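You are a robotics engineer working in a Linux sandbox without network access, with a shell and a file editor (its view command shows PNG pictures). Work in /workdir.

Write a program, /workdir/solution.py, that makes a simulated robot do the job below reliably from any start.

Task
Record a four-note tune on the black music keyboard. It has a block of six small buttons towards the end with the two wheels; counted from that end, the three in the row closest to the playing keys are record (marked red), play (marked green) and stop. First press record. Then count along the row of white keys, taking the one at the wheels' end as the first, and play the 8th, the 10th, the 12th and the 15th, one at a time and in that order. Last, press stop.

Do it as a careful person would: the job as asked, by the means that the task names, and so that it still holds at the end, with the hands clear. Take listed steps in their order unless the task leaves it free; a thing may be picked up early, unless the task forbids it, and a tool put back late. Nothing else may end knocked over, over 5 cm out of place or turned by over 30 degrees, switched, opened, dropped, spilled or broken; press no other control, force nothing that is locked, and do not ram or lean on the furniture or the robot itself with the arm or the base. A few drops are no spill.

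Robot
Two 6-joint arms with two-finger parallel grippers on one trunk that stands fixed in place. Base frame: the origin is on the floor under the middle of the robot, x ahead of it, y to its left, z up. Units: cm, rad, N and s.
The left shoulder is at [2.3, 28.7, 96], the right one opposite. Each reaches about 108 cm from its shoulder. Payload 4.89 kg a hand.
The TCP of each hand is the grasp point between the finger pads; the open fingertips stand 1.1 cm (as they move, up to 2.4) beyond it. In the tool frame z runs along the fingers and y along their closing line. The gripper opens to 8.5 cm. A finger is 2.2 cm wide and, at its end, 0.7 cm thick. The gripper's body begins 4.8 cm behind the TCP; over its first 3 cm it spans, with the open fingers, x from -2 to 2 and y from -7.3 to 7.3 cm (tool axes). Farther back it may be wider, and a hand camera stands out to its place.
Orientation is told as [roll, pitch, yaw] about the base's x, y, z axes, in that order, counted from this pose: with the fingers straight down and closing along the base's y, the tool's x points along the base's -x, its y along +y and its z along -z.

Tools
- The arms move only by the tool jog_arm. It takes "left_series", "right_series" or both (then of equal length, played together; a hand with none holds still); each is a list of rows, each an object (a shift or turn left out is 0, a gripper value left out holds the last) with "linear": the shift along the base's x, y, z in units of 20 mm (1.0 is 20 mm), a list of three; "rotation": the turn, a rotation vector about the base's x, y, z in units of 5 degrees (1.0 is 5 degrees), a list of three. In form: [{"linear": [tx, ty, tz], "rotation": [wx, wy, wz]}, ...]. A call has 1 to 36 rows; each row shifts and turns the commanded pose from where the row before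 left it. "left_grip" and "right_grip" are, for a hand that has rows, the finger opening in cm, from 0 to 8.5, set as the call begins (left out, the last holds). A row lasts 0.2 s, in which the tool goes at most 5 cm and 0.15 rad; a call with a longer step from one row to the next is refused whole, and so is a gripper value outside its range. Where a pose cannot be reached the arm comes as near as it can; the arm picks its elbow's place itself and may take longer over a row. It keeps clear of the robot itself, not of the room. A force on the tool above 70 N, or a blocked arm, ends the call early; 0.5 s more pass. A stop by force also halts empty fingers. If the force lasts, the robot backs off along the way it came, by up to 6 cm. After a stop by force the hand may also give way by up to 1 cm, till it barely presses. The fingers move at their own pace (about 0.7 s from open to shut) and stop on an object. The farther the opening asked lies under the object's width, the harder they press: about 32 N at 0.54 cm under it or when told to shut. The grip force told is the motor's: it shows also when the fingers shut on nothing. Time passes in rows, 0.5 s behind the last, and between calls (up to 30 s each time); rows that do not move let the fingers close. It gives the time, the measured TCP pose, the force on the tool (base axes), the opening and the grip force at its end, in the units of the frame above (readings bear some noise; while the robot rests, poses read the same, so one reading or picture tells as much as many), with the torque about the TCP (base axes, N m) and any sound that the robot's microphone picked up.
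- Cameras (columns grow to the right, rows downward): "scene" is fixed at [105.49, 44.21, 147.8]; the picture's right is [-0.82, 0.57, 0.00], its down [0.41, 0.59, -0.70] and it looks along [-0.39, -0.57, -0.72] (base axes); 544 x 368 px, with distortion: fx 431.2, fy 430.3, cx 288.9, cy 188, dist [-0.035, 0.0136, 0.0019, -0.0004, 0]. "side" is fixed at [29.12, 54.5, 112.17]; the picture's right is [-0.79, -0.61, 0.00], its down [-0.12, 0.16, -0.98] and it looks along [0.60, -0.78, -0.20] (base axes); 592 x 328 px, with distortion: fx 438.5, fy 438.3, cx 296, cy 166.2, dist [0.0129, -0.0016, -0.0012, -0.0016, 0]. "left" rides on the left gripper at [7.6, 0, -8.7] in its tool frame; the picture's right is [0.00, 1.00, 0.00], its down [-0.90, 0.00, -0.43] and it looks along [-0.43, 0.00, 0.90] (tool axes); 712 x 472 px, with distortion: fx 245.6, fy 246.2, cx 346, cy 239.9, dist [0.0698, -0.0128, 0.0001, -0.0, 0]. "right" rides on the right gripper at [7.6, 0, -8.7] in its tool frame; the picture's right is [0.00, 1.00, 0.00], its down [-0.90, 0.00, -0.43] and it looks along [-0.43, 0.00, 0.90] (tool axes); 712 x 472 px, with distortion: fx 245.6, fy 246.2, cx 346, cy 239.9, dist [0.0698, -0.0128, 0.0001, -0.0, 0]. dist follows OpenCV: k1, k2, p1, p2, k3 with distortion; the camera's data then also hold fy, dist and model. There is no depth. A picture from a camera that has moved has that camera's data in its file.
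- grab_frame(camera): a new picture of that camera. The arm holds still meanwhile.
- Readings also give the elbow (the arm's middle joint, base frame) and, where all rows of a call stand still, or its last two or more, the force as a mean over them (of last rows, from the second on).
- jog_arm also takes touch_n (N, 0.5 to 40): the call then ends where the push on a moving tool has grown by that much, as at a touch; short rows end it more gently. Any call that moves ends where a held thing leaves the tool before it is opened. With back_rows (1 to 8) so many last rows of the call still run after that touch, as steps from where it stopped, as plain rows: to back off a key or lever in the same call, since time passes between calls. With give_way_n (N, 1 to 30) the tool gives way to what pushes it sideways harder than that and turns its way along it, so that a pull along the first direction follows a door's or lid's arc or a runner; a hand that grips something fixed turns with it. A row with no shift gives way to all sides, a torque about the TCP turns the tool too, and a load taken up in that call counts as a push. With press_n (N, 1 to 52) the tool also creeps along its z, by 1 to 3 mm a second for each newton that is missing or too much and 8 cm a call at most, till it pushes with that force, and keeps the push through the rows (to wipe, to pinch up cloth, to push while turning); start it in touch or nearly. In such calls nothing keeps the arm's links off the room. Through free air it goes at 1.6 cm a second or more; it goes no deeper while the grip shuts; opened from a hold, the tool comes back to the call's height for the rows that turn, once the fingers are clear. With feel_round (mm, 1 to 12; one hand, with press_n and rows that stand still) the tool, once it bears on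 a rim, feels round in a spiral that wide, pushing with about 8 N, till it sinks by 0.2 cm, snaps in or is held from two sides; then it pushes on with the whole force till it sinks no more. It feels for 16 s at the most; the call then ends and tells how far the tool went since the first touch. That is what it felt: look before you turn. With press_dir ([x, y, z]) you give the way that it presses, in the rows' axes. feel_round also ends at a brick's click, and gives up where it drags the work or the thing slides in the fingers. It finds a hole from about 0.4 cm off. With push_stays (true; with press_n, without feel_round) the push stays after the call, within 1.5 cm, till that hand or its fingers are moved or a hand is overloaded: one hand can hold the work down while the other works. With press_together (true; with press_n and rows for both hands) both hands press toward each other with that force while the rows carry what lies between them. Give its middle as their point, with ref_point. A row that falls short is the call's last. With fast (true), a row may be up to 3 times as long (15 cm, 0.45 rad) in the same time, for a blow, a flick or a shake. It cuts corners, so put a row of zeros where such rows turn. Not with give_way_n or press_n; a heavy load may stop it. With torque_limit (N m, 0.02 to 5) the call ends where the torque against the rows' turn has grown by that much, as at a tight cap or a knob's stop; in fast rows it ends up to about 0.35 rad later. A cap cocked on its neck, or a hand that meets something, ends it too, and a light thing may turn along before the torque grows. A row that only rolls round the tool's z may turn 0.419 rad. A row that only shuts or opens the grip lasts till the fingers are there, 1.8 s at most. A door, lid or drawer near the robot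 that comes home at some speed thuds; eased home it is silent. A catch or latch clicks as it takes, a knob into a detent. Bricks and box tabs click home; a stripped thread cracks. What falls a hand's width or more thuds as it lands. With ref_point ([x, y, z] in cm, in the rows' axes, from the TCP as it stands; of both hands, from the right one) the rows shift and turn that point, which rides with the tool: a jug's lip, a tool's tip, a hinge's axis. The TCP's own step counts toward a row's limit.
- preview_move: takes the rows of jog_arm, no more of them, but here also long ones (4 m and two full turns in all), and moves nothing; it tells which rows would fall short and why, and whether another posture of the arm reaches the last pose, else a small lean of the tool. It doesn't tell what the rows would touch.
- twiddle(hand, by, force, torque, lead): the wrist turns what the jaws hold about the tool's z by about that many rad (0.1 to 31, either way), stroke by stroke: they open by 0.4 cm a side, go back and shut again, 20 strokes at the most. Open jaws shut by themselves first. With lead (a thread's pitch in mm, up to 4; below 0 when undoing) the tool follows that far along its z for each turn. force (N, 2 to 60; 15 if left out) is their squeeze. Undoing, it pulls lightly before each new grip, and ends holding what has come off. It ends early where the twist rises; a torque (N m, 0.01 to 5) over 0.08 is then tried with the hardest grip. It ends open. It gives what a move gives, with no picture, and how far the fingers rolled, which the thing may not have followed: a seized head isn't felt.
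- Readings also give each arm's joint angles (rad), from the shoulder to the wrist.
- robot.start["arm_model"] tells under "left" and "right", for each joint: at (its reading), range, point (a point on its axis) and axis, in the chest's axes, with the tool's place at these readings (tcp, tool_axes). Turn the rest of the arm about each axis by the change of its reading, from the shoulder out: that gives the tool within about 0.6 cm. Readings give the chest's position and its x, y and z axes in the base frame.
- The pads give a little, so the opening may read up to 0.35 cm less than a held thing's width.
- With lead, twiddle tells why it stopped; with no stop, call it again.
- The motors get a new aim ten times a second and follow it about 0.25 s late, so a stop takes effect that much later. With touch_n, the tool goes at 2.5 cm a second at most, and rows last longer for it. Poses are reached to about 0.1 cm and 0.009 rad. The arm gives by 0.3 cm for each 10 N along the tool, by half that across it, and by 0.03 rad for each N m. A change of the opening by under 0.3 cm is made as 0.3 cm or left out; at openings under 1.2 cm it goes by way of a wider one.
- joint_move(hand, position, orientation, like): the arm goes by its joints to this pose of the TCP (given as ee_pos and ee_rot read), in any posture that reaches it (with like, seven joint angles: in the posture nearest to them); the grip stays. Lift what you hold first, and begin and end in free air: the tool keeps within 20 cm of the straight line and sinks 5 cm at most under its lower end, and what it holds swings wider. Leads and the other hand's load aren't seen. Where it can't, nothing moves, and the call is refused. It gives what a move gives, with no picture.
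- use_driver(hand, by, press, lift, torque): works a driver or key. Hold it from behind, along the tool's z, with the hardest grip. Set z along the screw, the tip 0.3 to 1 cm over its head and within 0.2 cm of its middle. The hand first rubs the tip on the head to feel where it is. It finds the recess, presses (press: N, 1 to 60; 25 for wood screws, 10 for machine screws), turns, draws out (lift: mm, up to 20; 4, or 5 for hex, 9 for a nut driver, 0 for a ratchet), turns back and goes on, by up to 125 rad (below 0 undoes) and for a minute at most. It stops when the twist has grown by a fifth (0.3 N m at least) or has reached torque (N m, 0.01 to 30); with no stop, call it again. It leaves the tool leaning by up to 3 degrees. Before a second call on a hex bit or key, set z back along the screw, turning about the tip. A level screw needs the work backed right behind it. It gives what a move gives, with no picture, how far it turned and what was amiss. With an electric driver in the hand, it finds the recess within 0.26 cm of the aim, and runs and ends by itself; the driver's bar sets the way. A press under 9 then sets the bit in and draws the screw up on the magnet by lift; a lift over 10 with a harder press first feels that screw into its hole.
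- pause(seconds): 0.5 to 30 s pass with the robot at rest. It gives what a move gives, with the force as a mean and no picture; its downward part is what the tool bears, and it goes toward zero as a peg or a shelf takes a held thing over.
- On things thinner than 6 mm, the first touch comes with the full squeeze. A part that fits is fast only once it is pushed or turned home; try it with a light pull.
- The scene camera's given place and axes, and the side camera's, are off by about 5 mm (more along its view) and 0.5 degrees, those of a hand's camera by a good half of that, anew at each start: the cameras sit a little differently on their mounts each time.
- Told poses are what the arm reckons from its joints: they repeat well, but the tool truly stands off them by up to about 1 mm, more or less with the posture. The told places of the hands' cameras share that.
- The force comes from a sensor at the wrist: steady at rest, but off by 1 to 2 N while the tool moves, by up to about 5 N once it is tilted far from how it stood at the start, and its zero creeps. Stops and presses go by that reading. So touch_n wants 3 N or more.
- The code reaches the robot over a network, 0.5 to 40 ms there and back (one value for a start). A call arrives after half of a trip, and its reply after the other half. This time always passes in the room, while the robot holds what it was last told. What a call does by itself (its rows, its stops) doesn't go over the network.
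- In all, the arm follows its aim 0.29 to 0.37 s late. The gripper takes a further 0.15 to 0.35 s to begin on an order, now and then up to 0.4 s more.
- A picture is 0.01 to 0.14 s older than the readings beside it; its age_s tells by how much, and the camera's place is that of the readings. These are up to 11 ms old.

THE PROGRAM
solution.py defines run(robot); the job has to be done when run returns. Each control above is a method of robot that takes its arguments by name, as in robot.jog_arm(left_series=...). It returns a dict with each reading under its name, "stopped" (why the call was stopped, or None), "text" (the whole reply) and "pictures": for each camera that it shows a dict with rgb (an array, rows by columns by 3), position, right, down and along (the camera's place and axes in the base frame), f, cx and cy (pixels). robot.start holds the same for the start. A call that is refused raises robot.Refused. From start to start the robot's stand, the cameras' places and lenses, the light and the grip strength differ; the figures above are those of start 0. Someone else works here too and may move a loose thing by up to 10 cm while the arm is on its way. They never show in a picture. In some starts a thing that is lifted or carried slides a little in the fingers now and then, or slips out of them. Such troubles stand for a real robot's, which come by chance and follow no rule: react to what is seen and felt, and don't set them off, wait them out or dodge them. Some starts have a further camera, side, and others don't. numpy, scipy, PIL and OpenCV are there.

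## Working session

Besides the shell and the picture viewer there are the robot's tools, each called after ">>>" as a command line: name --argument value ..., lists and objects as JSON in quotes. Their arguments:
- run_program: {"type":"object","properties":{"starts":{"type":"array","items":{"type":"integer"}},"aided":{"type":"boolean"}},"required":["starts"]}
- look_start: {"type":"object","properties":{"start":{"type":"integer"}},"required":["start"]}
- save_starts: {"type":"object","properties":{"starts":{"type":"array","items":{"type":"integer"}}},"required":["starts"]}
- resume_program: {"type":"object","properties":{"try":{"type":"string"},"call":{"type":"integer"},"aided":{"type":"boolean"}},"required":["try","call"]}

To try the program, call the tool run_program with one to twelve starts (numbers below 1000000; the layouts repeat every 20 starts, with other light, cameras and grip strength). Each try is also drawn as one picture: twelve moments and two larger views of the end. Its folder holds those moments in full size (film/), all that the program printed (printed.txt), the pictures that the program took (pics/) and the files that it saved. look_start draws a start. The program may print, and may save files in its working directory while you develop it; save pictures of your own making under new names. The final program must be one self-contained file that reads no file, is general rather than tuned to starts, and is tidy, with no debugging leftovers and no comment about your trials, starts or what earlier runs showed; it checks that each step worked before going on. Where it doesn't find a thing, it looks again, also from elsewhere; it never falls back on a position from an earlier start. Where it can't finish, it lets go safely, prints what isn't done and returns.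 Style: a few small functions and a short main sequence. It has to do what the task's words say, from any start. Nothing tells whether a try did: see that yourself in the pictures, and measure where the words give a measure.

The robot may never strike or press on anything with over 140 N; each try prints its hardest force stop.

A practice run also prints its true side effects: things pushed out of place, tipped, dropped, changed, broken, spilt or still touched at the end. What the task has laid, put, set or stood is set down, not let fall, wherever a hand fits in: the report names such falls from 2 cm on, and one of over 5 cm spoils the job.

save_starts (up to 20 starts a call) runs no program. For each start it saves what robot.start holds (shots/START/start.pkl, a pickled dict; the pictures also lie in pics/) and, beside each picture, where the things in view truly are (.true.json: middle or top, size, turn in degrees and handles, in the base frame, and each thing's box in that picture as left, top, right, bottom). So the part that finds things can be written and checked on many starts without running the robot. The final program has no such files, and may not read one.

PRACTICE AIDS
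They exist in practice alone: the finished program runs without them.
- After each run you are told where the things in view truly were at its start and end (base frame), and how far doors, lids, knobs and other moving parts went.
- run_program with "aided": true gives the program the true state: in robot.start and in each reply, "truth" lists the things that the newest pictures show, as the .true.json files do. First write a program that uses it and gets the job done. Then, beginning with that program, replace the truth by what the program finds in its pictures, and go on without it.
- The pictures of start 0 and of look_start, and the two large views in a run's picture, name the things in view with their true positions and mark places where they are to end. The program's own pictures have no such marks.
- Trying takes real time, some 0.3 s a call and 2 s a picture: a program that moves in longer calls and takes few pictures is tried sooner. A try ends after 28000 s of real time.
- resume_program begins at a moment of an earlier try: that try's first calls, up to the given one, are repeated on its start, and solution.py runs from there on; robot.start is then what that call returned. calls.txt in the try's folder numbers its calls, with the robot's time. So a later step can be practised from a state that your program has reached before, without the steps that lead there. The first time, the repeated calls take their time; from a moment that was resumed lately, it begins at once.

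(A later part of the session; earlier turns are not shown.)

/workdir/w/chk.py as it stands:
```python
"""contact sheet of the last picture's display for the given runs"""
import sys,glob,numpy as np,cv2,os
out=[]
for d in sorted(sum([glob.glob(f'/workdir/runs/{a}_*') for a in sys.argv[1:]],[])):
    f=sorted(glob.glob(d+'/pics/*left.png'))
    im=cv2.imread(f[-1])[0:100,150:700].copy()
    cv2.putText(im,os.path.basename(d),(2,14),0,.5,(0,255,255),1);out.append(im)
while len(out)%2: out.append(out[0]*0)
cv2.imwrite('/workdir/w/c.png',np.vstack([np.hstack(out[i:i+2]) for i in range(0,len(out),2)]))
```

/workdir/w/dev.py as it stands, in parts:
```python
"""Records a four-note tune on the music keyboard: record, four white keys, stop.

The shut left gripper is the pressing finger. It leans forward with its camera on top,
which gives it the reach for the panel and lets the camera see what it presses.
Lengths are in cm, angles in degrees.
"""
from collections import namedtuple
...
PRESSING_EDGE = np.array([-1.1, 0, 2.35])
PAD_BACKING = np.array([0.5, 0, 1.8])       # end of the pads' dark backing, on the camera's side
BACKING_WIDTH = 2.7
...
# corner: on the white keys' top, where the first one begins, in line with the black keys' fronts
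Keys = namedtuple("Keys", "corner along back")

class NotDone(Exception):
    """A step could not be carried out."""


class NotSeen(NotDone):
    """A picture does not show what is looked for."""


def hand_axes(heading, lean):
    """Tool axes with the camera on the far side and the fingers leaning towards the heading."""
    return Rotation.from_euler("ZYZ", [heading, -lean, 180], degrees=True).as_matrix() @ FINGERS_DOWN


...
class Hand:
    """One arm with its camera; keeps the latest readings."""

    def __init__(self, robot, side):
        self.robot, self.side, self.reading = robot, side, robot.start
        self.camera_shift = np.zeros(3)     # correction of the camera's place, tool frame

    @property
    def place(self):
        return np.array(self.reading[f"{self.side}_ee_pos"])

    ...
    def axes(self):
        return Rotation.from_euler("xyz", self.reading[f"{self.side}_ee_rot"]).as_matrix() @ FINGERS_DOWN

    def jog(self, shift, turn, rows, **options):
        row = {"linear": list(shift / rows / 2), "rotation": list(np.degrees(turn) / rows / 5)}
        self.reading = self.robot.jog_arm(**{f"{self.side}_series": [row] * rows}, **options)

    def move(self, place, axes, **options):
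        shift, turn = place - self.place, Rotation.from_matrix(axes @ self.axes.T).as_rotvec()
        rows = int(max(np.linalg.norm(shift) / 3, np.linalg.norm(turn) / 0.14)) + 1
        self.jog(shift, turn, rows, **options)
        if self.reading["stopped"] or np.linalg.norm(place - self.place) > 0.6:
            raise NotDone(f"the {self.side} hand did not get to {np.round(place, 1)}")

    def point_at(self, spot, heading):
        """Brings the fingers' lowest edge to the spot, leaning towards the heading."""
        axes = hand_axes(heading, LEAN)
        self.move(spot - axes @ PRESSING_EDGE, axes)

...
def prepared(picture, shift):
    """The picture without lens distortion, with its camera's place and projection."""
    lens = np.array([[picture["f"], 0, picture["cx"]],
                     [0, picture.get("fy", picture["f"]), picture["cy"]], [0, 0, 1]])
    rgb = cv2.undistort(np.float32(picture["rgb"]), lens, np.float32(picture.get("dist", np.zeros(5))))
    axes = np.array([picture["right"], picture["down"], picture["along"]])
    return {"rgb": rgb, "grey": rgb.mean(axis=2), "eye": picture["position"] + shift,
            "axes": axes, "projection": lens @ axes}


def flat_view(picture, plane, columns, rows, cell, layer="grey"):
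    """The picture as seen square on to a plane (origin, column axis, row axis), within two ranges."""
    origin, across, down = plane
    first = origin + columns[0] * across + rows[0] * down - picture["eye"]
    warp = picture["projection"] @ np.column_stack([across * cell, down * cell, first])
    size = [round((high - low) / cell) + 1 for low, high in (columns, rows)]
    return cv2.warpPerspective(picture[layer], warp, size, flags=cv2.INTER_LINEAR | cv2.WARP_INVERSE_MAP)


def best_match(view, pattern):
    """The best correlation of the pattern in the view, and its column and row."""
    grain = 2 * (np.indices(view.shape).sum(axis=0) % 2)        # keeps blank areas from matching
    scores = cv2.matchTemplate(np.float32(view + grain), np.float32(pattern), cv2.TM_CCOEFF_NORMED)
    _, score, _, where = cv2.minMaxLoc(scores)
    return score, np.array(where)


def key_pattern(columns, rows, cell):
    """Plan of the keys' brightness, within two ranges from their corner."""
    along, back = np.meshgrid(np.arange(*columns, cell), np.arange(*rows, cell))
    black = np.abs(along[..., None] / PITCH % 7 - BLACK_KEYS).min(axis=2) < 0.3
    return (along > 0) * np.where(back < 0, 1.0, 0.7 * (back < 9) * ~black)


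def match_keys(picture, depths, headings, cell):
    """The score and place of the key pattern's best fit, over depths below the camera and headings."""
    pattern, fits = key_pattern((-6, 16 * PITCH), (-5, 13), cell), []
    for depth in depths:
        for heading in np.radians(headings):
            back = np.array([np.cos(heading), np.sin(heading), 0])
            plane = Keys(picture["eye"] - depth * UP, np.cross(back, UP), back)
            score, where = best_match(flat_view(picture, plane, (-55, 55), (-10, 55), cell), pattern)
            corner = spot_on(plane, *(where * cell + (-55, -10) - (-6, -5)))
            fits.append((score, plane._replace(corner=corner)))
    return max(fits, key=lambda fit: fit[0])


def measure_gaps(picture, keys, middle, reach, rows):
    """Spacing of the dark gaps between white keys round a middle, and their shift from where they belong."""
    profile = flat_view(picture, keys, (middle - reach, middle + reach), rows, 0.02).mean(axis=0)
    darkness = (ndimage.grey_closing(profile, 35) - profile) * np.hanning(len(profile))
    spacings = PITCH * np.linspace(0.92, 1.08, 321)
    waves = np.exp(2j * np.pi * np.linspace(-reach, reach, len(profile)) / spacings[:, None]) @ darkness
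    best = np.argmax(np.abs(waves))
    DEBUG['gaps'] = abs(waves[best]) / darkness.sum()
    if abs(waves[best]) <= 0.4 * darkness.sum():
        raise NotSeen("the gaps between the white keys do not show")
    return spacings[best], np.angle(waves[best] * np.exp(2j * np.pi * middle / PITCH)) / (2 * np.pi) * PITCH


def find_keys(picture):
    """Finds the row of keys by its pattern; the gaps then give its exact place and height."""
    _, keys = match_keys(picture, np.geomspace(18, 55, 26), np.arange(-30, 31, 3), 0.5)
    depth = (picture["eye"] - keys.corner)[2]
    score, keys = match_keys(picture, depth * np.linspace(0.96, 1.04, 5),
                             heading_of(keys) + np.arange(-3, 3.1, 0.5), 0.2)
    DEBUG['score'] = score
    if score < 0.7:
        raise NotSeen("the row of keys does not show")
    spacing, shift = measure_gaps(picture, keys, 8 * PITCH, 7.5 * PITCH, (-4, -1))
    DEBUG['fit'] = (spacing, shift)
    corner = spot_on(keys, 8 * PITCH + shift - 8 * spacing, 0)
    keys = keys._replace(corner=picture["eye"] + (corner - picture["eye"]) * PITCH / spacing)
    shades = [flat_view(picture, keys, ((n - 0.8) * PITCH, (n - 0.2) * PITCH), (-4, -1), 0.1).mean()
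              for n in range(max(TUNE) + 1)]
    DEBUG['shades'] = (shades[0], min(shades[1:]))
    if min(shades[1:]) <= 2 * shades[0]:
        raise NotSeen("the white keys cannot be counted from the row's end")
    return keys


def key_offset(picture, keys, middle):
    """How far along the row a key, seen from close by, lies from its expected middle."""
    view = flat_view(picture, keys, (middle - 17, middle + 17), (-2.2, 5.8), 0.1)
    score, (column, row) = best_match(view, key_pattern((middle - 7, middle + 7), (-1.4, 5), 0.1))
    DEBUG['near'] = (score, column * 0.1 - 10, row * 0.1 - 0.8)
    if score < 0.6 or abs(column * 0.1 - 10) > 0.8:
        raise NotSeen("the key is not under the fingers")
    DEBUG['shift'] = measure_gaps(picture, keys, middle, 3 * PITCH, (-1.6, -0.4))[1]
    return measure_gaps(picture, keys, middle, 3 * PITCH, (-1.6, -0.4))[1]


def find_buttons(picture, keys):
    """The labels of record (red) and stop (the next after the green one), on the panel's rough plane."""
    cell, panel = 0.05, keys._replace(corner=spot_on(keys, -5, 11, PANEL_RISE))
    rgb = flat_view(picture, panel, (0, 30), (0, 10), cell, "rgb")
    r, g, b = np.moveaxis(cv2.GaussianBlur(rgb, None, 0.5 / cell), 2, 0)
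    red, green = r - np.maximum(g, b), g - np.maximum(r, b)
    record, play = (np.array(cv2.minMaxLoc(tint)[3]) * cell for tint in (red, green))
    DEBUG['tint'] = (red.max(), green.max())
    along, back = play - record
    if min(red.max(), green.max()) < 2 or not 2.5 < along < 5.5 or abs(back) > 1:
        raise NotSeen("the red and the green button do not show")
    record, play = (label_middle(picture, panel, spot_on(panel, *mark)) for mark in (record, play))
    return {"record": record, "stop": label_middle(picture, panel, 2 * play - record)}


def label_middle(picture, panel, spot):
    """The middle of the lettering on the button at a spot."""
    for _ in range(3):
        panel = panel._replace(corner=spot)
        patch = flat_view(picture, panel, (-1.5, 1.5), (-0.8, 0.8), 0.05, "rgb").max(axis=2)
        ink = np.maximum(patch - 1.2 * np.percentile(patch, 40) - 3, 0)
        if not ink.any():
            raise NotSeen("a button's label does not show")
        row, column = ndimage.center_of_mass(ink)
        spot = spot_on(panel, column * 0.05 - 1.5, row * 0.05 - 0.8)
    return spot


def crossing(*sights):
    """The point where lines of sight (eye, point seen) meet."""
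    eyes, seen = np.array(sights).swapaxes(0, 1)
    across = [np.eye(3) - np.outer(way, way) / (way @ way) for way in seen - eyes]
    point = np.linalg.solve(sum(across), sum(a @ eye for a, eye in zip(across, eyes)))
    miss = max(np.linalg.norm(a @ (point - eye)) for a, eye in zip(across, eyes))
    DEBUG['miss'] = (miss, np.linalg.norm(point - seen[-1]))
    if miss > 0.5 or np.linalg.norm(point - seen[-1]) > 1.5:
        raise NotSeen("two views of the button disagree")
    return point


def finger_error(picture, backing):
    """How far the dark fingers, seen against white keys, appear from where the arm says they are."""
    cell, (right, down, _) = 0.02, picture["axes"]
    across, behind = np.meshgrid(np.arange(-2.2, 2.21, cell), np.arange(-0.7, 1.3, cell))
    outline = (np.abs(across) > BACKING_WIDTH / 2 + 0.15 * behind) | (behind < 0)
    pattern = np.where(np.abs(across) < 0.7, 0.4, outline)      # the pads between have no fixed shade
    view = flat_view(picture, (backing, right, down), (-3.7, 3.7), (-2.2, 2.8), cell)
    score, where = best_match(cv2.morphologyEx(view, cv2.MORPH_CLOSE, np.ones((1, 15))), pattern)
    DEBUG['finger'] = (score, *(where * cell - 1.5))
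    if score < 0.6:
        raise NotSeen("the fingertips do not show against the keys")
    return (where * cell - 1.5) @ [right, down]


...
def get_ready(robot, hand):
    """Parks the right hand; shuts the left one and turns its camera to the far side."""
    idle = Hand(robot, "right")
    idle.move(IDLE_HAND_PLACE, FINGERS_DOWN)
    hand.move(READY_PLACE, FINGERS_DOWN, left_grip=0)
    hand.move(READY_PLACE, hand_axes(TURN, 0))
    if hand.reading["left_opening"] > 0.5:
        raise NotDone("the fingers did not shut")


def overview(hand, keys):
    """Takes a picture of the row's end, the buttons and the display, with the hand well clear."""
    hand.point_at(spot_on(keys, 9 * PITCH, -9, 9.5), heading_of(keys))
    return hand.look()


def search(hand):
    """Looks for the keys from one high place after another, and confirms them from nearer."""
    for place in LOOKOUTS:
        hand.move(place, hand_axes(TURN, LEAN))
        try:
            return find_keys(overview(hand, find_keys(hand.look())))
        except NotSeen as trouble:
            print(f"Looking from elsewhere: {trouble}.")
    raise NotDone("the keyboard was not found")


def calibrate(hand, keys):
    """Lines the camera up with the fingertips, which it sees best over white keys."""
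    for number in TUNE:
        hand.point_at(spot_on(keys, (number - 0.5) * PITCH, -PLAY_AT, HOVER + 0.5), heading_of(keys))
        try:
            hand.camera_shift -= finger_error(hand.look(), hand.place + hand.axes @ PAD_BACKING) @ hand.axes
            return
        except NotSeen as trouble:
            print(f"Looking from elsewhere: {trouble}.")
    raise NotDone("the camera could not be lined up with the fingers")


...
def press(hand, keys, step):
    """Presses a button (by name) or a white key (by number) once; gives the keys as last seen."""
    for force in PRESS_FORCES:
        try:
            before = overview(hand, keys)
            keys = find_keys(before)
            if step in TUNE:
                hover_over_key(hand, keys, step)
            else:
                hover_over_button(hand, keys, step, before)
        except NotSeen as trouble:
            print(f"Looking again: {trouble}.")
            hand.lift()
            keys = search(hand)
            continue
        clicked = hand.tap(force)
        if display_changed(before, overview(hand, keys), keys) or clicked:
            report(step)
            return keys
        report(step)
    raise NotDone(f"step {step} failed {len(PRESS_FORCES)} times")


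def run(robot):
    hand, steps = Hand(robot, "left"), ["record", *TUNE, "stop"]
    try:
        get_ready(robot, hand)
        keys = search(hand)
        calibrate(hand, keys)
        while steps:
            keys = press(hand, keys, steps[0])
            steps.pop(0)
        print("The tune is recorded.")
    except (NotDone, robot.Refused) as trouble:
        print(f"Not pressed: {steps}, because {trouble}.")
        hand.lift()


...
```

```bash
cd /workdir && python w/chk.py 011 && cat > w/marg.py <<'E'
import sys,glob,re,numpy as np,collections
np.set_printoptions(precision=2,suppress=True,linewidth=200)
V=collections.defaultdict(list);off=[(0,0),(-5,10),(-5,5)]
for d in sorted(sum([glob.glob(f'runs/{a}_*') for a in sys.argv[1:]],[])):
    n=int(d.split('start')[1]);
    for l in open(d+'/dbg.txt'):
        step=l.split()[0]
        for k,v in re.findall(r'([a-z]+)(\((?:[^()]|\([^()]*\))*\)|-?[\d.]+)',l[len(step):]):
            x=np.array([float(t) for t in re.findall(r'-?[\d.]+',v)])
            if k=='tap':
                o=off[n%20%3];x[1:3]-=o;k+=step
            if k=='shades': x=np.r_[x,x[1]/x[0]]
            V[k].append(x)
for k,v in V.items():
    v=np.array(v);print(k,v.min(0),v.max(0))
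E
python w/marg.py 011 009
```

```text
score [0.84] [0.87]
gaps [0.82] [0.97]
fit [ 2.33 -0.05] [2.36 0.15]
shades [  5.21 117.09   9.63] [ 21.88 210.68  22.47]
finger [ 0.84 -0.62 -0.24] [0.93 0.28 0.32]
tint [22.12  9.53] [39.72 16.6 ]
miss [0.   0.12] [0.05 0.38]
taprecord [  1.   100.47   9.32  81.17  -1.3   -1.8   -1.6    1.  ] [  1.   100.86   9.79  81.4    1.5    1.9    3.6    1.  ]
change [0.5] [0.95]
near [ 0.77 -0.2  -0.3 ] [0.83 0.1  0.1 ]
shift [-0.11] [0.16]
tap8 [ 1.   82.45 -2.17 78.66 -2.4  -1.9  -1.1   0.  ] [ 1.   82.92 -1.96 78.86  2.    2.4   3.1   1.  ]
tap10 [ 1.   82.42 -6.96 78.66 -1.8  -1.4  -1.2   0.  ] [ 1.   82.82 -6.67 78.85  2.1   1.9   3.2   1.  ]
tap12 [  1.    82.25 -11.72  78.67  -1.8   -2.    -1.8    0.  ] [  1.    82.78 -11.35  78.86   2.4    2.2    3.1    1.  ]
tap15 [  1.    82.03 -18.75  78.68  -2.9   -1.7   -1.6    0.  ] [  1.    82.68 -18.38  78.83   1.9    2.2    3.3    1.  ]
tapstop [  1.   100.31   1.16  81.19  -1.9   -2.    -1.2    1.  ] [  1.   100.64   1.63  81.37   1.4    1.9    3.7    1.  ]
```

View /workdir/w/c.png

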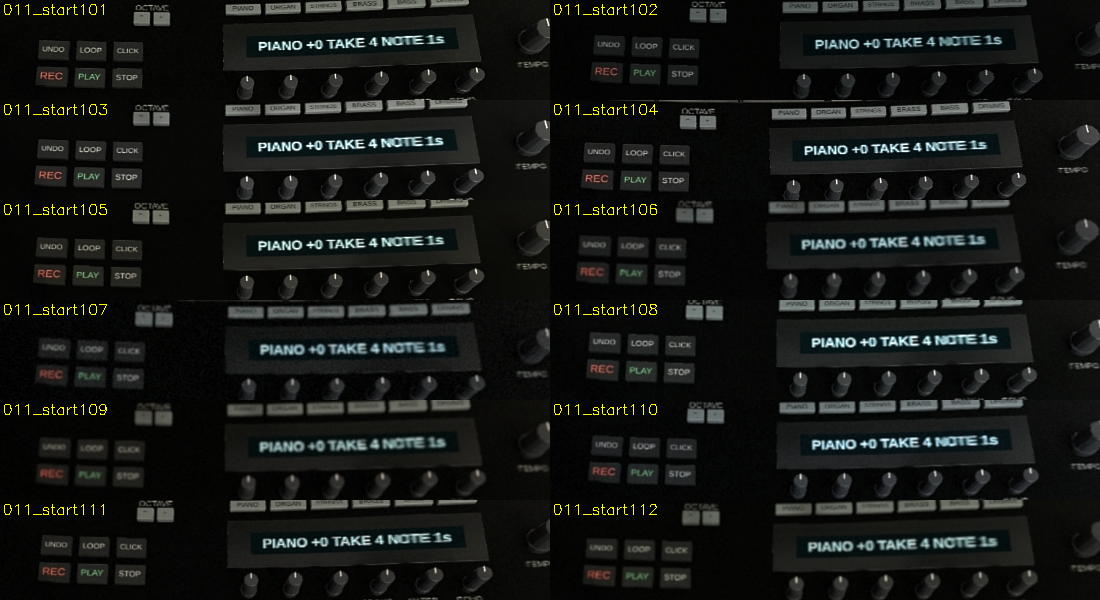

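```bash
cd /workdir && python - <<'E'
import sys,glob,re,numpy as np,collections,pickle
np.set_printoptions(precision=2,suppress=True,linewidth=200)
log,T=pickle.load(open('runs/006_start3/log.pkl','rb'))
H={s:np.array(T[n+' piano key']['handles'][0]) for s,n in zip(('8','10','12','15'),('C3','E3','G3','C4'))};print(H)
off=[(0,0),(-5,10),(-5,5)]
for d in sorted(glob.glob('runs/011_*')+glob.glob('runs/009_*')):
    n=int(d.split('start')[1]);e=[];st=[];sh=[]
    for l in open(d+'/dbg.txt'):
        step=l.split()[0]
        D={k:np.array([float(t) for t in re.findall(r'-?[\d.]+',v)]) for k,v in re.findall(r'([a-z]+)(\((?:[^()]|\([^()]*\))*\)|-?[\d.]+)',l[len(step):])}
        if 'finger' in D: f=D['finger'][1:]
        if step in H:
            v=D['tap'][1:3]-off[n%20%3]-H[step][:2];e.append(v[1]+v[0]*0.03);st.append(int(D['tap'][-1]));sh.append(D['shift'][0])
    print(n,n%20%3,'finger',f,'err',np.array(e),round(np.mean(e),2),'shift',np.array(sh),st)
E
```

```text
{'8': array([82.9, -2. , 79.6]), '10': array([82.8, -6.7, 79.6]), '12': array([ 82.7, -11.4,  79.6]), '15': array([ 82.5, -18.5,  79.6])}
100 0 finger [-0.4   0.14] err [-0.05 -0.16 -0.12 -0.14] -0.12 shift [0.07 0.12 0.16 0.15] [1, 1, 1, 1]
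101 1 finger [-0.1   0.12] err [ 0.03 -0.06 -0.06  0.07] -0.01 shift [-0.06 -0.01 -0.01 -0.06] [1, 1, 1, 1]
102 2 finger [0.28 0.04] err [-0.02  0.    0.04 -0.01] 0.0 shift [0.04 0.05 0.02 0.09] [1, 1, 1, 1]
103 0 finger [-0.02  0.08] err [ 0.02 -0.1  -0.03 -0.01] -0.03 shift [-0.04  0.01  0.02  0.03] [0, 0, 0, 0]
104 1 finger [-0.32  0.32] err [-0.04 -0.09 -0.06  0.01] -0.05 shift [-0.02  0.05  0.02 -0.  ] [1, 1, 1, 1]
105 2 finger [-0.06  0.02] err [-0.14 -0.15 -0.13 -0.09] -0.13 shift [ 0.02 -0.03 -0.    0.04] [1, 1, 1, 1]
106 0 finger [-0.62 -0.06] err [-0.06 -0.06 -0.08 -0.03] -0.06 shift [-0.04  0.01  0.    0.04] [1, 1, 1, 1]
107 1 finger [-0.1   0.32] err [-0.    0.03 -0.02  0.11] 0.03 shift [0.02 0.04 0.03 0.05] [1, 1, 1, 1]
108 2 finger [ 0.1  -0.12] err [-0.08 -0.08 -0.08 -0.07] -0.08 shift [0.03 0.05 0.06 0.05] [1, 1, 1, 1]
109 0 finger [-0.16 -0.04] err [-0.08 -0.1  -0.09  0.02] -0.06 shift [0.07 0.06 0.12 0.09] [1, 1, 1, 1]
110 1 finger [ 0.06 -0.24] err [-0.04 -0.09 -0.13 -0.13] -0.1 shift [0.01 0.   0.02 0.07] [1, 1, 1, 1]
111 2 finger [ 0.04 -0.02] err [-0.18 -0.15 -0.13 -0.12] -0.14 shift [-0.02 -0.01 -0.02 -0.  ] [1, 1, 1, 1]
112 0 finger [-0.38  0.18] err [-0.18 -0.26 -0.33 -0.26] -0.26 shift [-0.11 -0.02 -0.02 -0.02] [1, 1, 1, 1]
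```

```bash
cd /workdir && ls runs/011_start112/pics | grep png | tr '\n' ' '; cat runs/011_start112/pics/010_left.json 2>/dev/null | head -c 900; echo; sed -n 1,16p runs/011_start112/calls.txt
```

```text
000_left.png 000_right.png 000_scene.png 000_side.png 006_left.png 009_left.png 011_left.png 014_left.png 016_left.png 023_left.png 025_left.png 027_left.png 034_left.png 036_left.png 038_left.png 045_left.png 047_left.png 049_left.png 056_left.png 058_left.png 060_left.png 067_left.png 069_left.png 071_left.png 078_left.png 
1 2.2 s jog_arm
2 3.5 s jog_arm
3 8.6 s jog_arm
4 10.3 s jog_arm
5 10.3 s grab_frame
6 14.6 s jog_arm
7 14.6 s grab_frame
8 18.2 s jog_arm
9 18.2 s grab_frame
10 19.8 s jog_arm
11 19.8 s grab_frame
12 23.7 s jog_arm
13 23.7 s grab_frame
14 25.1 s jog_arm
15 27.8 s jog_arm
16 28.9 s jog_arm
```

```bash
cd /workdir && cat runs/011_start112/pics/011_left.json | tr -d ' \n' | head -c 700; echo; python - <<'E'
import cv2,numpy as np
rows=[]
for d in ('011_start112','011_start111','011_start102'):
    rows.append(np.hstack([cv2.resize(cv2.imread(f'runs/{d}/pics/{n}_left.png')[225:325,275:415],None,fx=3,fy=3,interpolation=cv2.INTER_CUBIC) for n in('011','027','049')]))
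cv2.imwrite('w/a.png',np.vstack(rows))
E
```

```text
{"position":[82.3,-1.97,96.54],"right":[-0.0182,-0.9998,0.0002],"down":[-0.968,0.0176,-0.2504],"along":[0.2503,-0.0048,-0.9681],"f":245.6,"cx":346.0,"cy":239.9,"fy":246.2,"dist":[0.0698,-0.0128,0.0001,-0.0,0],"model":"radial","age_s":0.123}[ WARN:0@0.080] global loadsave.cpp:275 findDecoder imread_('runs/011_start111/pics/027_left.png'): can't open/read file: check file path/integrity
Traceback (most recent call last):
  File "<stdin>", line 4, in <module>
TypeError: 'NoneType' object is not subscriptable
```

View /workdir/w/a.png

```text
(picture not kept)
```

```bash
cd /workdir && python - <<'E'
import cv2,numpy as np,glob
rows=[]
for d in ('011_start112','011_start111','011_start102'):
    f=sorted(glob.glob(f'runs/{d}/pics/*_left.png'))
    rows.append(np.hstack([cv2.resize(cv2.imread(f[n])[225:325,275:415],None,fx=3,fy=3,interpolation=cv2.INTER_CUBIC) for n in(3,8,14)]))
cv2.imwrite('w/a.png',np.vstack(rows))
E
```

```text
(no output)
```

View /workdir/w/a.png

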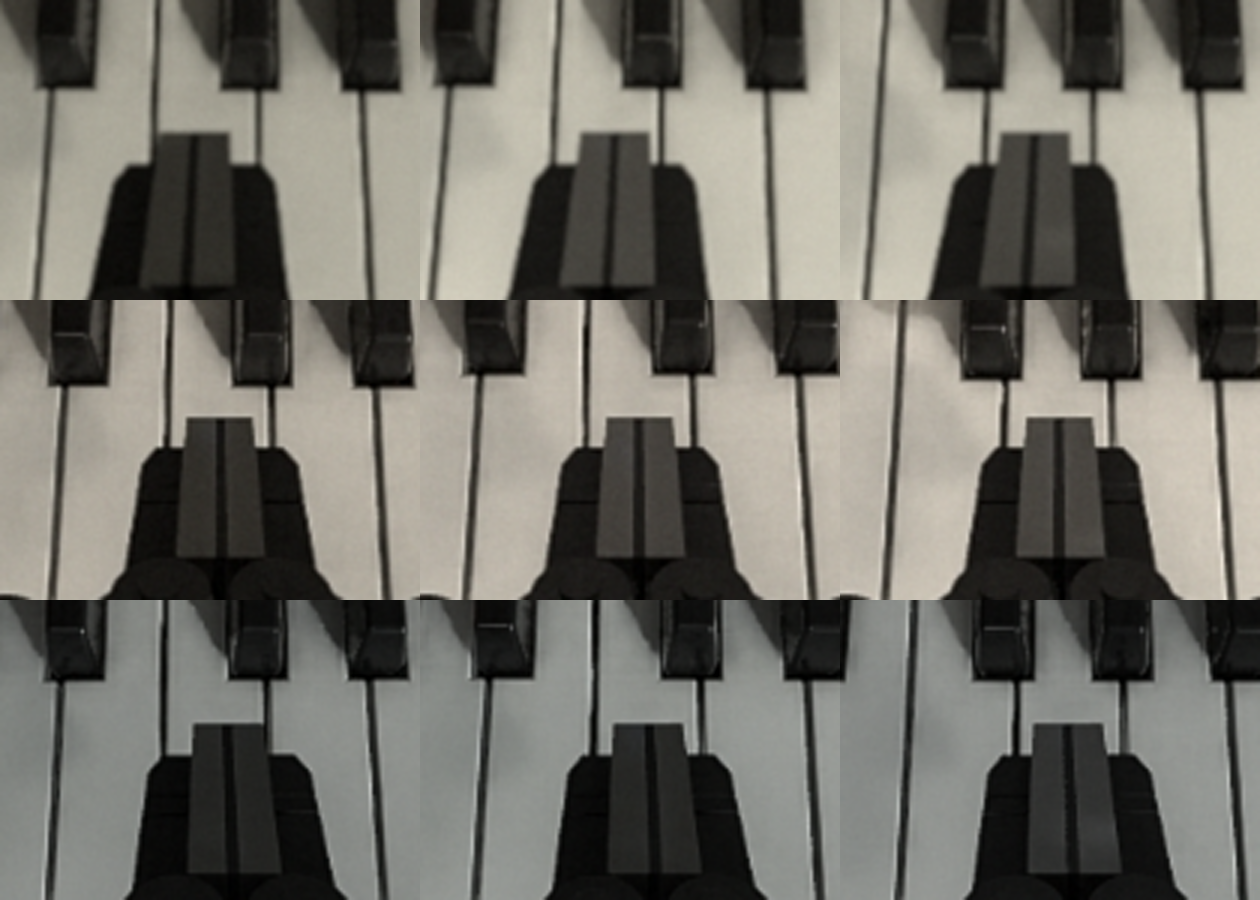

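```bash
cd /workdir && python - <<'E'
import sys,glob,re,numpy as np,json,pickle
np.set_printoptions(precision=2,suppress=True,linewidth=200)
H={'8':[82.9,-2],'10':[82.8,-6.7],'12':[82.7,-11.4],'15':[82.5,-18.5]}
off=[(0,0),(-5,10),(-5,5)]
s=pickle.load(open('shots/0/start.pkl','rb'));p=s['pictures']['left']
R0=np.diag([-1,1,-1.]);C=np.array([p['right'],p['down'],p['along']])@R0; c=(np.array(p['position'])-s['left_ee_pos'])@R0
for d in sorted(glob.glob('runs/011_*')):
    n=int(d.split('start')[1]);e=[];dr=[]
    f=sorted(glob.glob(d+'/pics/*_left.json'))
    for l,i in zip(open(d+'/dbg.txt').readlines()[1:5],(8,11,14,17)):
        step=l.split()[0]
        D={k:np.array([float(t) for t in re.findall(r'-?[\d.]+',v)]) for k,v in re.findall(r'([a-z]+)(\((?:[^()]|\([^()]*\))*\)|-?[\d.]+)',l[len(step):])}
        j=json.load(open(f[i]));R=np.array([j['right'],j['down'],j['along']]).T@C
        tip=j['position']+R@(np.array([-1.1,0,2.35])-c);tip[1]-=D['shift'][0]
        v=tip[:2]-off[n%20%3]-H[step];e.append(v[1]+v[0]*.03);dr.append(D['tap'][2]-tip[1])
    print(n,'hover+shift err',np.array(e),'drift',np.array(dr))
E
```

```text
101 hover+shift err [-0.04 -0.08 -0.11  0.06] drift [0.07 0.02 0.05 0.01]
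102 hover+shift err [-0.02  0.1   0.09  0.05] drift [ 0.   -0.1  -0.05 -0.05]
103 hover+shift err [-0.08 -0.06 -0.11 -0.03] drift [ 0.1  -0.04  0.08  0.02]
104 hover+shift err [-0.   -0.15 -0.02  0.01] drift [-0.04  0.06 -0.04  0.  ]
105 hover+shift err [-0.15 -0.05 -0.09 -0.04] drift [ 0.   -0.09 -0.04 -0.04]
106 hover+shift err [-0.04 -0.1  -0.08 -0.01] drift [-0.02  0.04 -0.   -0.02]
107 hover+shift err [-0.04 -0.08 -0.07 -0.04] drift [0.04 0.11 0.06 0.15]
108 hover+shift err [-0.07 -0.14 -0.12 -0.05] drift [-0.01  0.06  0.04 -0.03]
109 hover+shift err [ 0.01 -0.03 -0.08  0.01] drift [-0.09 -0.07 -0.01  0.01]
110 hover+shift err [-0.09 -0.04 -0.09 -0.07] drift [ 0.04 -0.06 -0.04 -0.06]
111 hover+shift err [-0.03 -0.14 -0.09 -0.05] drift [-0.15 -0.01 -0.03 -0.07]
112 hover+shift err [-0.3  -0.36 -0.2  -0.28] drift [ 0.12  0.1  -0.13  0.02]
```

```bash
cd /workdir && cat > solution.py <<'E'
"""Records a four-note tune on the music keyboard: record, four white keys, stop.

The shut left gripper is the pressing finger. It leans forward with its camera on top,
which gives it the reach for the panel and lets the camera see what it presses.
Lengths are in cm, forces in N, angles in degrees.
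"""
from collections import namedtuple

import cv2
import numpy as np
from scipy import ndimage
from scipy.spatial.transform import Rotation

TUNE = (8, 10, 12, 15)          # white keys, counted from the wheels' end

# The keyboard's own frame. Its corner lies on the white keys' top, where the first one begins,
# in line with the black keys' fronts; its axes run along the row and back to the panel.
Keys = namedtuple("Keys", "corner along back")
PITCH = 2.35                    # from one white key to the next
BLACK_KEYS = (0.9, 2.1, 3.85, 5.0, 6.15)    # their middles within an octave, in white keys
PLAY_AT = 3.1                   # a white key is pressed this far in front of the black ones
PANEL_RISE = 2.0                # rough height of the panel over the white keys
DISPLAY_AREA = (26, 53), (18.5, 23.5)

# The hand; points are in the tool frame.
LEAN = 40
TURN = 8                        # a turn to the left keeps the wrist off its joint limit
PRESSING_EDGE = np.array([-1.1, 0, 2.35])
PAD_BACKING = np.array([0.5, 0, 1.8])       # end of the pads' dark backing, on the camera's side
BACKING_WIDTH = 2.7
HOVER = 2.0
STROKE, STROKE_ROWS = 5.0, 15   # brisk, so that a key sounds only once
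ATTEMPTS = ((5, 0), (6, 2.5), (8, 5))       # pressing force, and extra height to look from

UP = np.array([0, 0, 1.0])
FINGERS_DOWN = np.diag([-1.0, 1, -1])
IDLE_HAND_PLACE = (48, -45, 108)
READY_PLACE = (56, 12, 110)
LOOKOUTS = ((65, 10, 106), (60, -8, 112), (58, 24, 112))


class NotDone(Exception):
    """A step could not be carried out."""


class NotSeen(NotDone):
    """A picture does not show what is looked for."""


def hand_axes(heading, lean):
    """Tool axes with the camera on the far side and the fingers leaning towards the heading."""
    return Rotation.from_euler("ZYZ", [heading, -lean, 180], degrees=True).as_matrix() @ FINGERS_DOWN


def heading_of(keys):
    return np.degrees(np.arctan2(keys.back[1], keys.back[0]))


def spot_on(keys, along, back, up=0.0):
    return keys.corner + along * keys.along + back * keys.back + up * UP


# ---------------------------------------------------------------- moving

class Hand:
    """One arm with its camera; keeps the latest readings."""

    def __init__(self, robot, side):
        self.robot, self.side, self.reading = robot, side, robot.start
        self.camera_shift = np.zeros(3)     # correction of the camera's place, tool frame

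    @property
    def place(self):
        return np.array(self.reading[f"{self.side}_ee_pos"])

    @property
    def axes(self):
        return Rotation.from_euler("xyz", self.reading[f"{self.side}_ee_rot"]).as_matrix() @ FINGERS_DOWN

    def jog(self, shift, turn, rows, **options):
        row = {"linear": list(shift / rows / 2), "rotation": list(np.degrees(turn) / rows / 5)}
        self.reading = self.robot.jog_arm(**{f"{self.side}_series": [row] * rows}, **options)

    def move(self, place, axes, **options):
        shift, turn = place - self.place, Rotation.from_matrix(axes @ self.axes.T).as_rotvec()
        rows = int(max(np.linalg.norm(shift) / 3, np.linalg.norm(turn) / 0.14)) + 1
        self.jog(shift, turn, rows, **options)
        if self.reading["stopped"] or np.linalg.norm(place - self.place) > 0.6:
            raise NotDone(f"the {self.side} hand did not get to {np.round(place, 1)}")

    def point_at(self, spot, heading):
        """Brings the fingers' lowest edge to the spot, leaning towards the heading."""
        axes = hand_axes(heading, LEAN)
        self.move(spot - axes @ PRESSING_EDGE, axes)

    def lift(self):
        self.jog(5 * UP, np.zeros(3), 2)

    def tap(self, force):
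        """Pushes down until the fingers bear on something, then lifts them; tells if it clicked."""
        self.jog(-STROKE * UP, np.zeros(3), STROKE_ROWS, touch_n=force)
        clicked = "click" in str(self.reading.get("heard"))
        self.lift()
        return clicked

    def look(self):
        picture = self.robot.grab_frame(camera=self.side)["pictures"][self.side]
        return prepared(picture, self.axes @ self.camera_shift)


# ---------------------------------------------------------------- seeing

def prepared(picture, shift):
    """The picture without lens distortion, with its camera's place and projection."""
    lens = np.array([[picture["f"], 0, picture["cx"]],
                     [0, picture.get("fy", picture["f"]), picture["cy"]], [0, 0, 1]])
    rgb = cv2.undistort(np.float32(picture["rgb"]), lens, np.float32(picture.get("dist", np.zeros(5))))
    axes = np.array([picture["right"], picture["down"], picture["along"]])
    return {"rgb": rgb, "grey": rgb.mean(axis=2), "eye": picture["position"] + shift,
            "axes": axes, "projection": lens @ axes}


def flat_view(picture, plane, columns, rows, cell, layer="grey"):
    """The picture as seen square on to a plane (origin, column axis, row axis), within two ranges."""
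    origin, across, down = plane
    first = origin + columns[0] * across + rows[0] * down - picture["eye"]
    warp = picture["projection"] @ np.column_stack([across * cell, down * cell, first])
    size = [round((high - low) / cell) + 1 for low, high in (columns, rows)]
    return cv2.warpPerspective(picture[layer], warp, size, flags=cv2.INTER_LINEAR | cv2.WARP_INVERSE_MAP)


def best_match(view, pattern):
    """The best correlation of the pattern in the view, and its column and row."""
    grain = 2 * (np.indices(view.shape).sum(axis=0) % 2)        # keeps blank areas from matching
    scores = cv2.matchTemplate(np.float32(view + grain), np.float32(pattern), cv2.TM_CCOEFF_NORMED)
    _, score, _, where = cv2.minMaxLoc(scores)
    return score, np.array(where)


def key_pattern(columns, rows, cell):
    """Plan of the keys' brightness, within two ranges from their corner."""
    along, back = np.meshgrid(np.arange(*columns, cell), np.arange(*rows, cell))
    black = np.abs(along[..., None] / PITCH % 7 - BLACK_KEYS).min(axis=2) < 0.3
    return (along > 0) * np.where(back < 0, 1.0, 0.7 * (back < 9) * ~black)


def match_keys(picture, depths, headings, cell):
    """The score and place of the key pattern's best fit, over depths below the camera and headings."""
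    pattern, fits = key_pattern((-6, 16 * PITCH), (-5, 13), cell), []
    for depth in depths:
        for heading in np.radians(headings):
            back = np.array([np.cos(heading), np.sin(heading), 0])
            plane = Keys(picture["eye"] - depth * UP, np.cross(back, UP), back)
            score, where = best_match(flat_view(picture, plane, (-55, 55), (-10, 55), cell), pattern)
            corner = spot_on(plane, *(where * cell + (-55, -10) - (-6, -5)))
            fits.append((score, plane._replace(corner=corner)))
    return max(fits, key=lambda fit: fit[0])


def measure_gaps(picture, keys, middle, reach, rows):
    """Spacing of the dark gaps between white keys round a middle, and their shift from where they belong."""
    profile = flat_view(picture, keys, (middle - reach, middle + reach), rows, 0.02).mean(axis=0)
    darkness = (ndimage.grey_closing(profile, 35) - profile) * np.hanning(len(profile))
    spacings = PITCH * np.linspace(0.92, 1.08, 321)
    waves = np.exp(2j * np.pi * np.linspace(-reach, reach, len(profile)) / spacings[:, None]) @ darkness
    best = np.argmax(np.abs(waves))
    if abs(waves[best]) <= 0.4 * darkness.sum():
        raise NotSeen("the gaps between the white keys do not show")
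    phase = np.angle(waves[best] * np.exp(2j * np.pi * middle / PITCH))
    return spacings[best], phase / (2 * np.pi) * PITCH


def find_keys(picture):
    """Finds the row of keys by its pattern; the gaps then give its exact place and height."""
    _, keys = match_keys(picture, np.geomspace(18, 55, 26), np.arange(-30, 31, 3), 0.5)
    depth = (picture["eye"] - keys.corner)[2]
    score, keys = match_keys(picture, depth * np.linspace(0.96, 1.04, 5),
                             heading_of(keys) + np.linspace(-3, 3, 13), 0.2)
    if score < 0.7:
        raise NotSeen("the row of keys does not show")
    spacing, shift = measure_gaps(picture, keys, 8 * PITCH, 7.5 * PITCH, (-4, -1))
    corner = spot_on(keys, 8 * PITCH + shift - 8 * spacing, 0)
    keys = keys._replace(corner=picture["eye"] + (corner - picture["eye"]) * PITCH / spacing)
    housing, *whites = (flat_view(picture, keys, ((n - 0.8) * PITCH, (n - 0.2) * PITCH), (-4, -1), 0.1).mean()
                        for n in range(max(TUNE) + 1))
    if min(whites) <= 2 * housing:
        raise NotSeen("the white keys cannot be counted from the row's end")
    return keys


def key_offset(picture, keys, middle):
    """How far along the row a key, seen from close by, lies from its expected middle."""
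    view = flat_view(picture, keys, (middle - 17, middle + 17), (-2.2, 5.8), 0.1)
    score, (column, _) = best_match(view, key_pattern((middle - 7, middle + 7), (-1.4, 5), 0.1))
    if score < 0.6 or abs(column * 0.1 - 10) > 0.8:
        raise NotSeen("the key is not under the fingers")
    return measure_gaps(picture, keys, middle, 3 * PITCH, (-1.6, -0.4))[1]


def label_middle(picture, panel, spot):
    """The middle of the lettering on the button at a spot."""
    for _ in range(3):
        panel = panel._replace(corner=spot)
        patch = flat_view(picture, panel, (-1.5, 1.5), (-0.8, 0.8), 0.05, "rgb").max(axis=2)
        ink = np.maximum(patch - 1.2 * np.percentile(patch, 40) - 3, 0)
        if not ink.any():
            raise NotSeen("a button's label does not show")
        row, column = ndimage.center_of_mass(ink)
        spot = spot_on(panel, column * 0.05 - 1.5, row * 0.05 - 0.8)
    return spot


def find_buttons(picture, keys):
    """The labels of record (red) and stop (the next after the green one), on the panel's rough plane."""
    cell, panel = 0.05, keys._replace(corner=spot_on(keys, -5, 11, PANEL_RISE))
    rgb = flat_view(picture, panel, (0, 30), (0, 10), cell, "rgb")
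    r, g, b = np.moveaxis(cv2.GaussianBlur(rgb, None, 0.5 / cell), 2, 0)
    red, green = r - np.maximum(g, b), g - np.maximum(r, b)
    record, play = (np.array(cv2.minMaxLoc(tint)[3]) * cell for tint in (red, green))
    along, back = play - record
    if min(red.max(), green.max()) < 2 or not 2.5 < along < 5.5 or abs(back) > 1:
        raise NotSeen("the red and the green button do not show")
    record, play = (label_middle(picture, panel, spot_on(panel, *mark)) for mark in (record, play))
    return {"record": record, "stop": label_middle(picture, panel, 2 * play - record)}


def crossing(*sights):
    """The point where lines of sight (eye, point seen) meet."""
    eyes, seen = np.array(sights).swapaxes(0, 1)
    across = [np.eye(3) - np.outer(way, way) / (way @ way) for way in seen - eyes]
    point = np.linalg.solve(sum(across), sum(a @ eye for a, eye in zip(across, eyes)))
    miss = max(np.linalg.norm(a @ (point - eye)) for a, eye in zip(across, eyes))
    if miss > 0.5 or np.linalg.norm(point - seen[-1]) > 1.5:
        raise NotSeen("two views of the button disagree")
    return point


def finger_error(picture, backing):
    """How far the dark fingers, seen against white keys, appear from where the arm says they are."""
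    cell, (right, down, _) = 0.02, picture["axes"]
    across, behind = np.meshgrid(np.arange(-2.2, 2.21, cell), np.arange(-0.7, 1.3, cell))
    outline = (np.abs(across) > BACKING_WIDTH / 2 + 0.15 * behind) | (behind < 0)
    pattern = np.where(np.abs(across) < 0.7, 0.4, outline)      # the pads between are grey
    view = flat_view(picture, (backing, right, down), (-3.7, 3.7), (-2.2, 2.8), cell)
    score, where = best_match(cv2.morphologyEx(view, cv2.MORPH_CLOSE, np.ones((1, 15))), pattern)
    if score < 0.6:
        raise NotSeen("the fingertips do not show against the keys")
    return (where * cell - 1.5) @ [right, down]


def display_changed(before, after, keys):
    """Whether the display, which shows the mode and counts the notes, differs between two like views."""
    old, new = (cv2.GaussianBlur(flat_view(picture, keys, *DISPLAY_AREA, 0.05), None, 3)
                for picture in (before, after))
    old = old[10:-10, 10:-10]
    _, (column, row) = best_match(new, old)
    new = new[row:row + old.shape[0], column:column + old.shape[1]]
    return np.abs(old / old.max() - new / new.max()).max() > 0.35


# ---------------------------------------------------------------- the steps

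def get_ready(robot, hand):
    """Parks the right hand; shuts the left one and turns its camera to the far side."""
    Hand(robot, "right").move(IDLE_HAND_PLACE, FINGERS_DOWN)
    hand.move(READY_PLACE, FINGERS_DOWN, left_grip=0)
    hand.move(READY_PLACE, hand_axes(TURN, 0))
    if hand.reading["left_opening"] > 0.5:
        raise NotDone("the fingers did not shut")


def overview(hand, keys, rise=0.0):
    """Takes a picture of the row's end, the buttons and the display, with the hand well clear."""
    hand.point_at(spot_on(keys, 9 * PITCH, -9, 9.5 + rise), heading_of(keys))
    return hand.look()


def search(hand):
    """Looks for the keys from one high place after another, and confirms them from nearer."""
    for place in LOOKOUTS:
        hand.move(place, hand_axes(TURN, LEAN))
        try:
            return find_keys(overview(hand, find_keys(hand.look())))
        except NotSeen as trouble:
            print(f"Looking from elsewhere: {trouble}.")
    raise NotDone("the keyboard was not found")


def calibrate(hand, keys):
    """Lines the camera up with the fingertips, which it sees best over white keys."""
    for number in TUNE:
        hand.point_at(spot_on(keys, (number - 0.5) * PITCH, -PLAY_AT, HOVER + 0.5), heading_of(keys))
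        try:
            hand.camera_shift -= finger_error(hand.look(), hand.place + hand.axes @ PAD_BACKING) @ hand.axes
            return
        except NotSeen as trouble:
            print(f"Looking from elsewhere: {trouble}.")
    raise NotDone("the camera could not be lined up with the fingers")


def hover_over_key(hand, keys, number):
    """Goes over a white key and centres the fingers between its gaps."""
    middle = (number - 0.5) * PITCH
    hand.point_at(spot_on(keys, middle, -PLAY_AT, HOVER), heading_of(keys))
    middle += key_offset(hand.look(), keys, middle)
    hand.point_at(spot_on(keys, middle, -PLAY_AT, HOVER), heading_of(keys))


def hover_over_button(hand, keys, name, far_view, rise):
    """Goes over a button, which a far and a near view locate together."""
    from_afar = find_buttons(far_view, keys)[name]
    hand.point_at(from_afar - 6 * keys.back + (6 + rise) * UP, heading_of(keys) + TURN)
    near_view = hand.look()
    button = crossing((far_view["eye"], from_afar), (near_view["eye"], find_buttons(near_view, keys)[name]))
    hand.point_at(button + HOVER * UP, heading_of(keys) + TURN)


def press(hand, keys, step):
    """Presses a button (by name) or a white key (by number) once; gives the keys as last seen."""
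    for force, rise in ATTEMPTS:
        try:
            before = overview(hand, keys, rise)
            keys = find_keys(before)
            if step in TUNE:
                hover_over_key(hand, keys, step)
            else:
                hover_over_button(hand, keys, step, before, rise)
        except NotSeen as trouble:
            print(f"Looking from elsewhere: {trouble}.")
            hand.lift()
            keys = search(hand)
            continue
        clicked = hand.tap(force)
        if display_changed(before, overview(hand, keys, rise), keys) or clicked:
            return keys
        print(f"Pressing {step} gave no click and left the display as it was.")
    raise NotDone(f"all attempts at pressing {step} failed")


def run(robot):
    hand, steps = Hand(robot, "left"), ["record", *TUNE, "stop"]
    try:
        get_ready(robot, hand)
        keys = search(hand)
        calibrate(hand, keys)
        while steps:
            keys = press(hand, keys, steps[0])
            steps.pop(0)
        print("The tune is recorded.")
    except (NotDone, robot.Refused) as trouble:
        print(f"Not done: {trouble}. Still to press: {steps}.")
    hand.lift()
E
cp solution.py w/final.py
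cat >> solution.py <<'E'


# fault injection
_run, _find_keys, _key_offset, _find_buttons, _tap, _finger = run, find_keys, key_offset, find_buttons, Hand.tap, finger_error
def failing(f, which):
    n = [0]
    def g(*a):
        n[0] += 1
        r = f(*a)
        if n[0] in which: raise NotSeen(f"injected {f.__name__} {n[0]}")
        return r
    return g
find_keys = failing(_find_keys, (1, 2))
finger_error = failing(_finger, (1,))
key_offset = failing(_key_offset, (2, 3))
find_buttons = failing(_find_buttons, (2, 4, 8))
taps = [0]
def tap(self, force):
    taps[0] += 1
    if taps[0] in (2, 7):
        self.jog(-0.8 * UP, np.zeros(3), 3, touch_n=force); c = "click" in str(self.reading.get("heard")); self.lift(); return c
    _tap(self, force)
    return False
Hand.tap = tap
E
```

```text
(no output)
```

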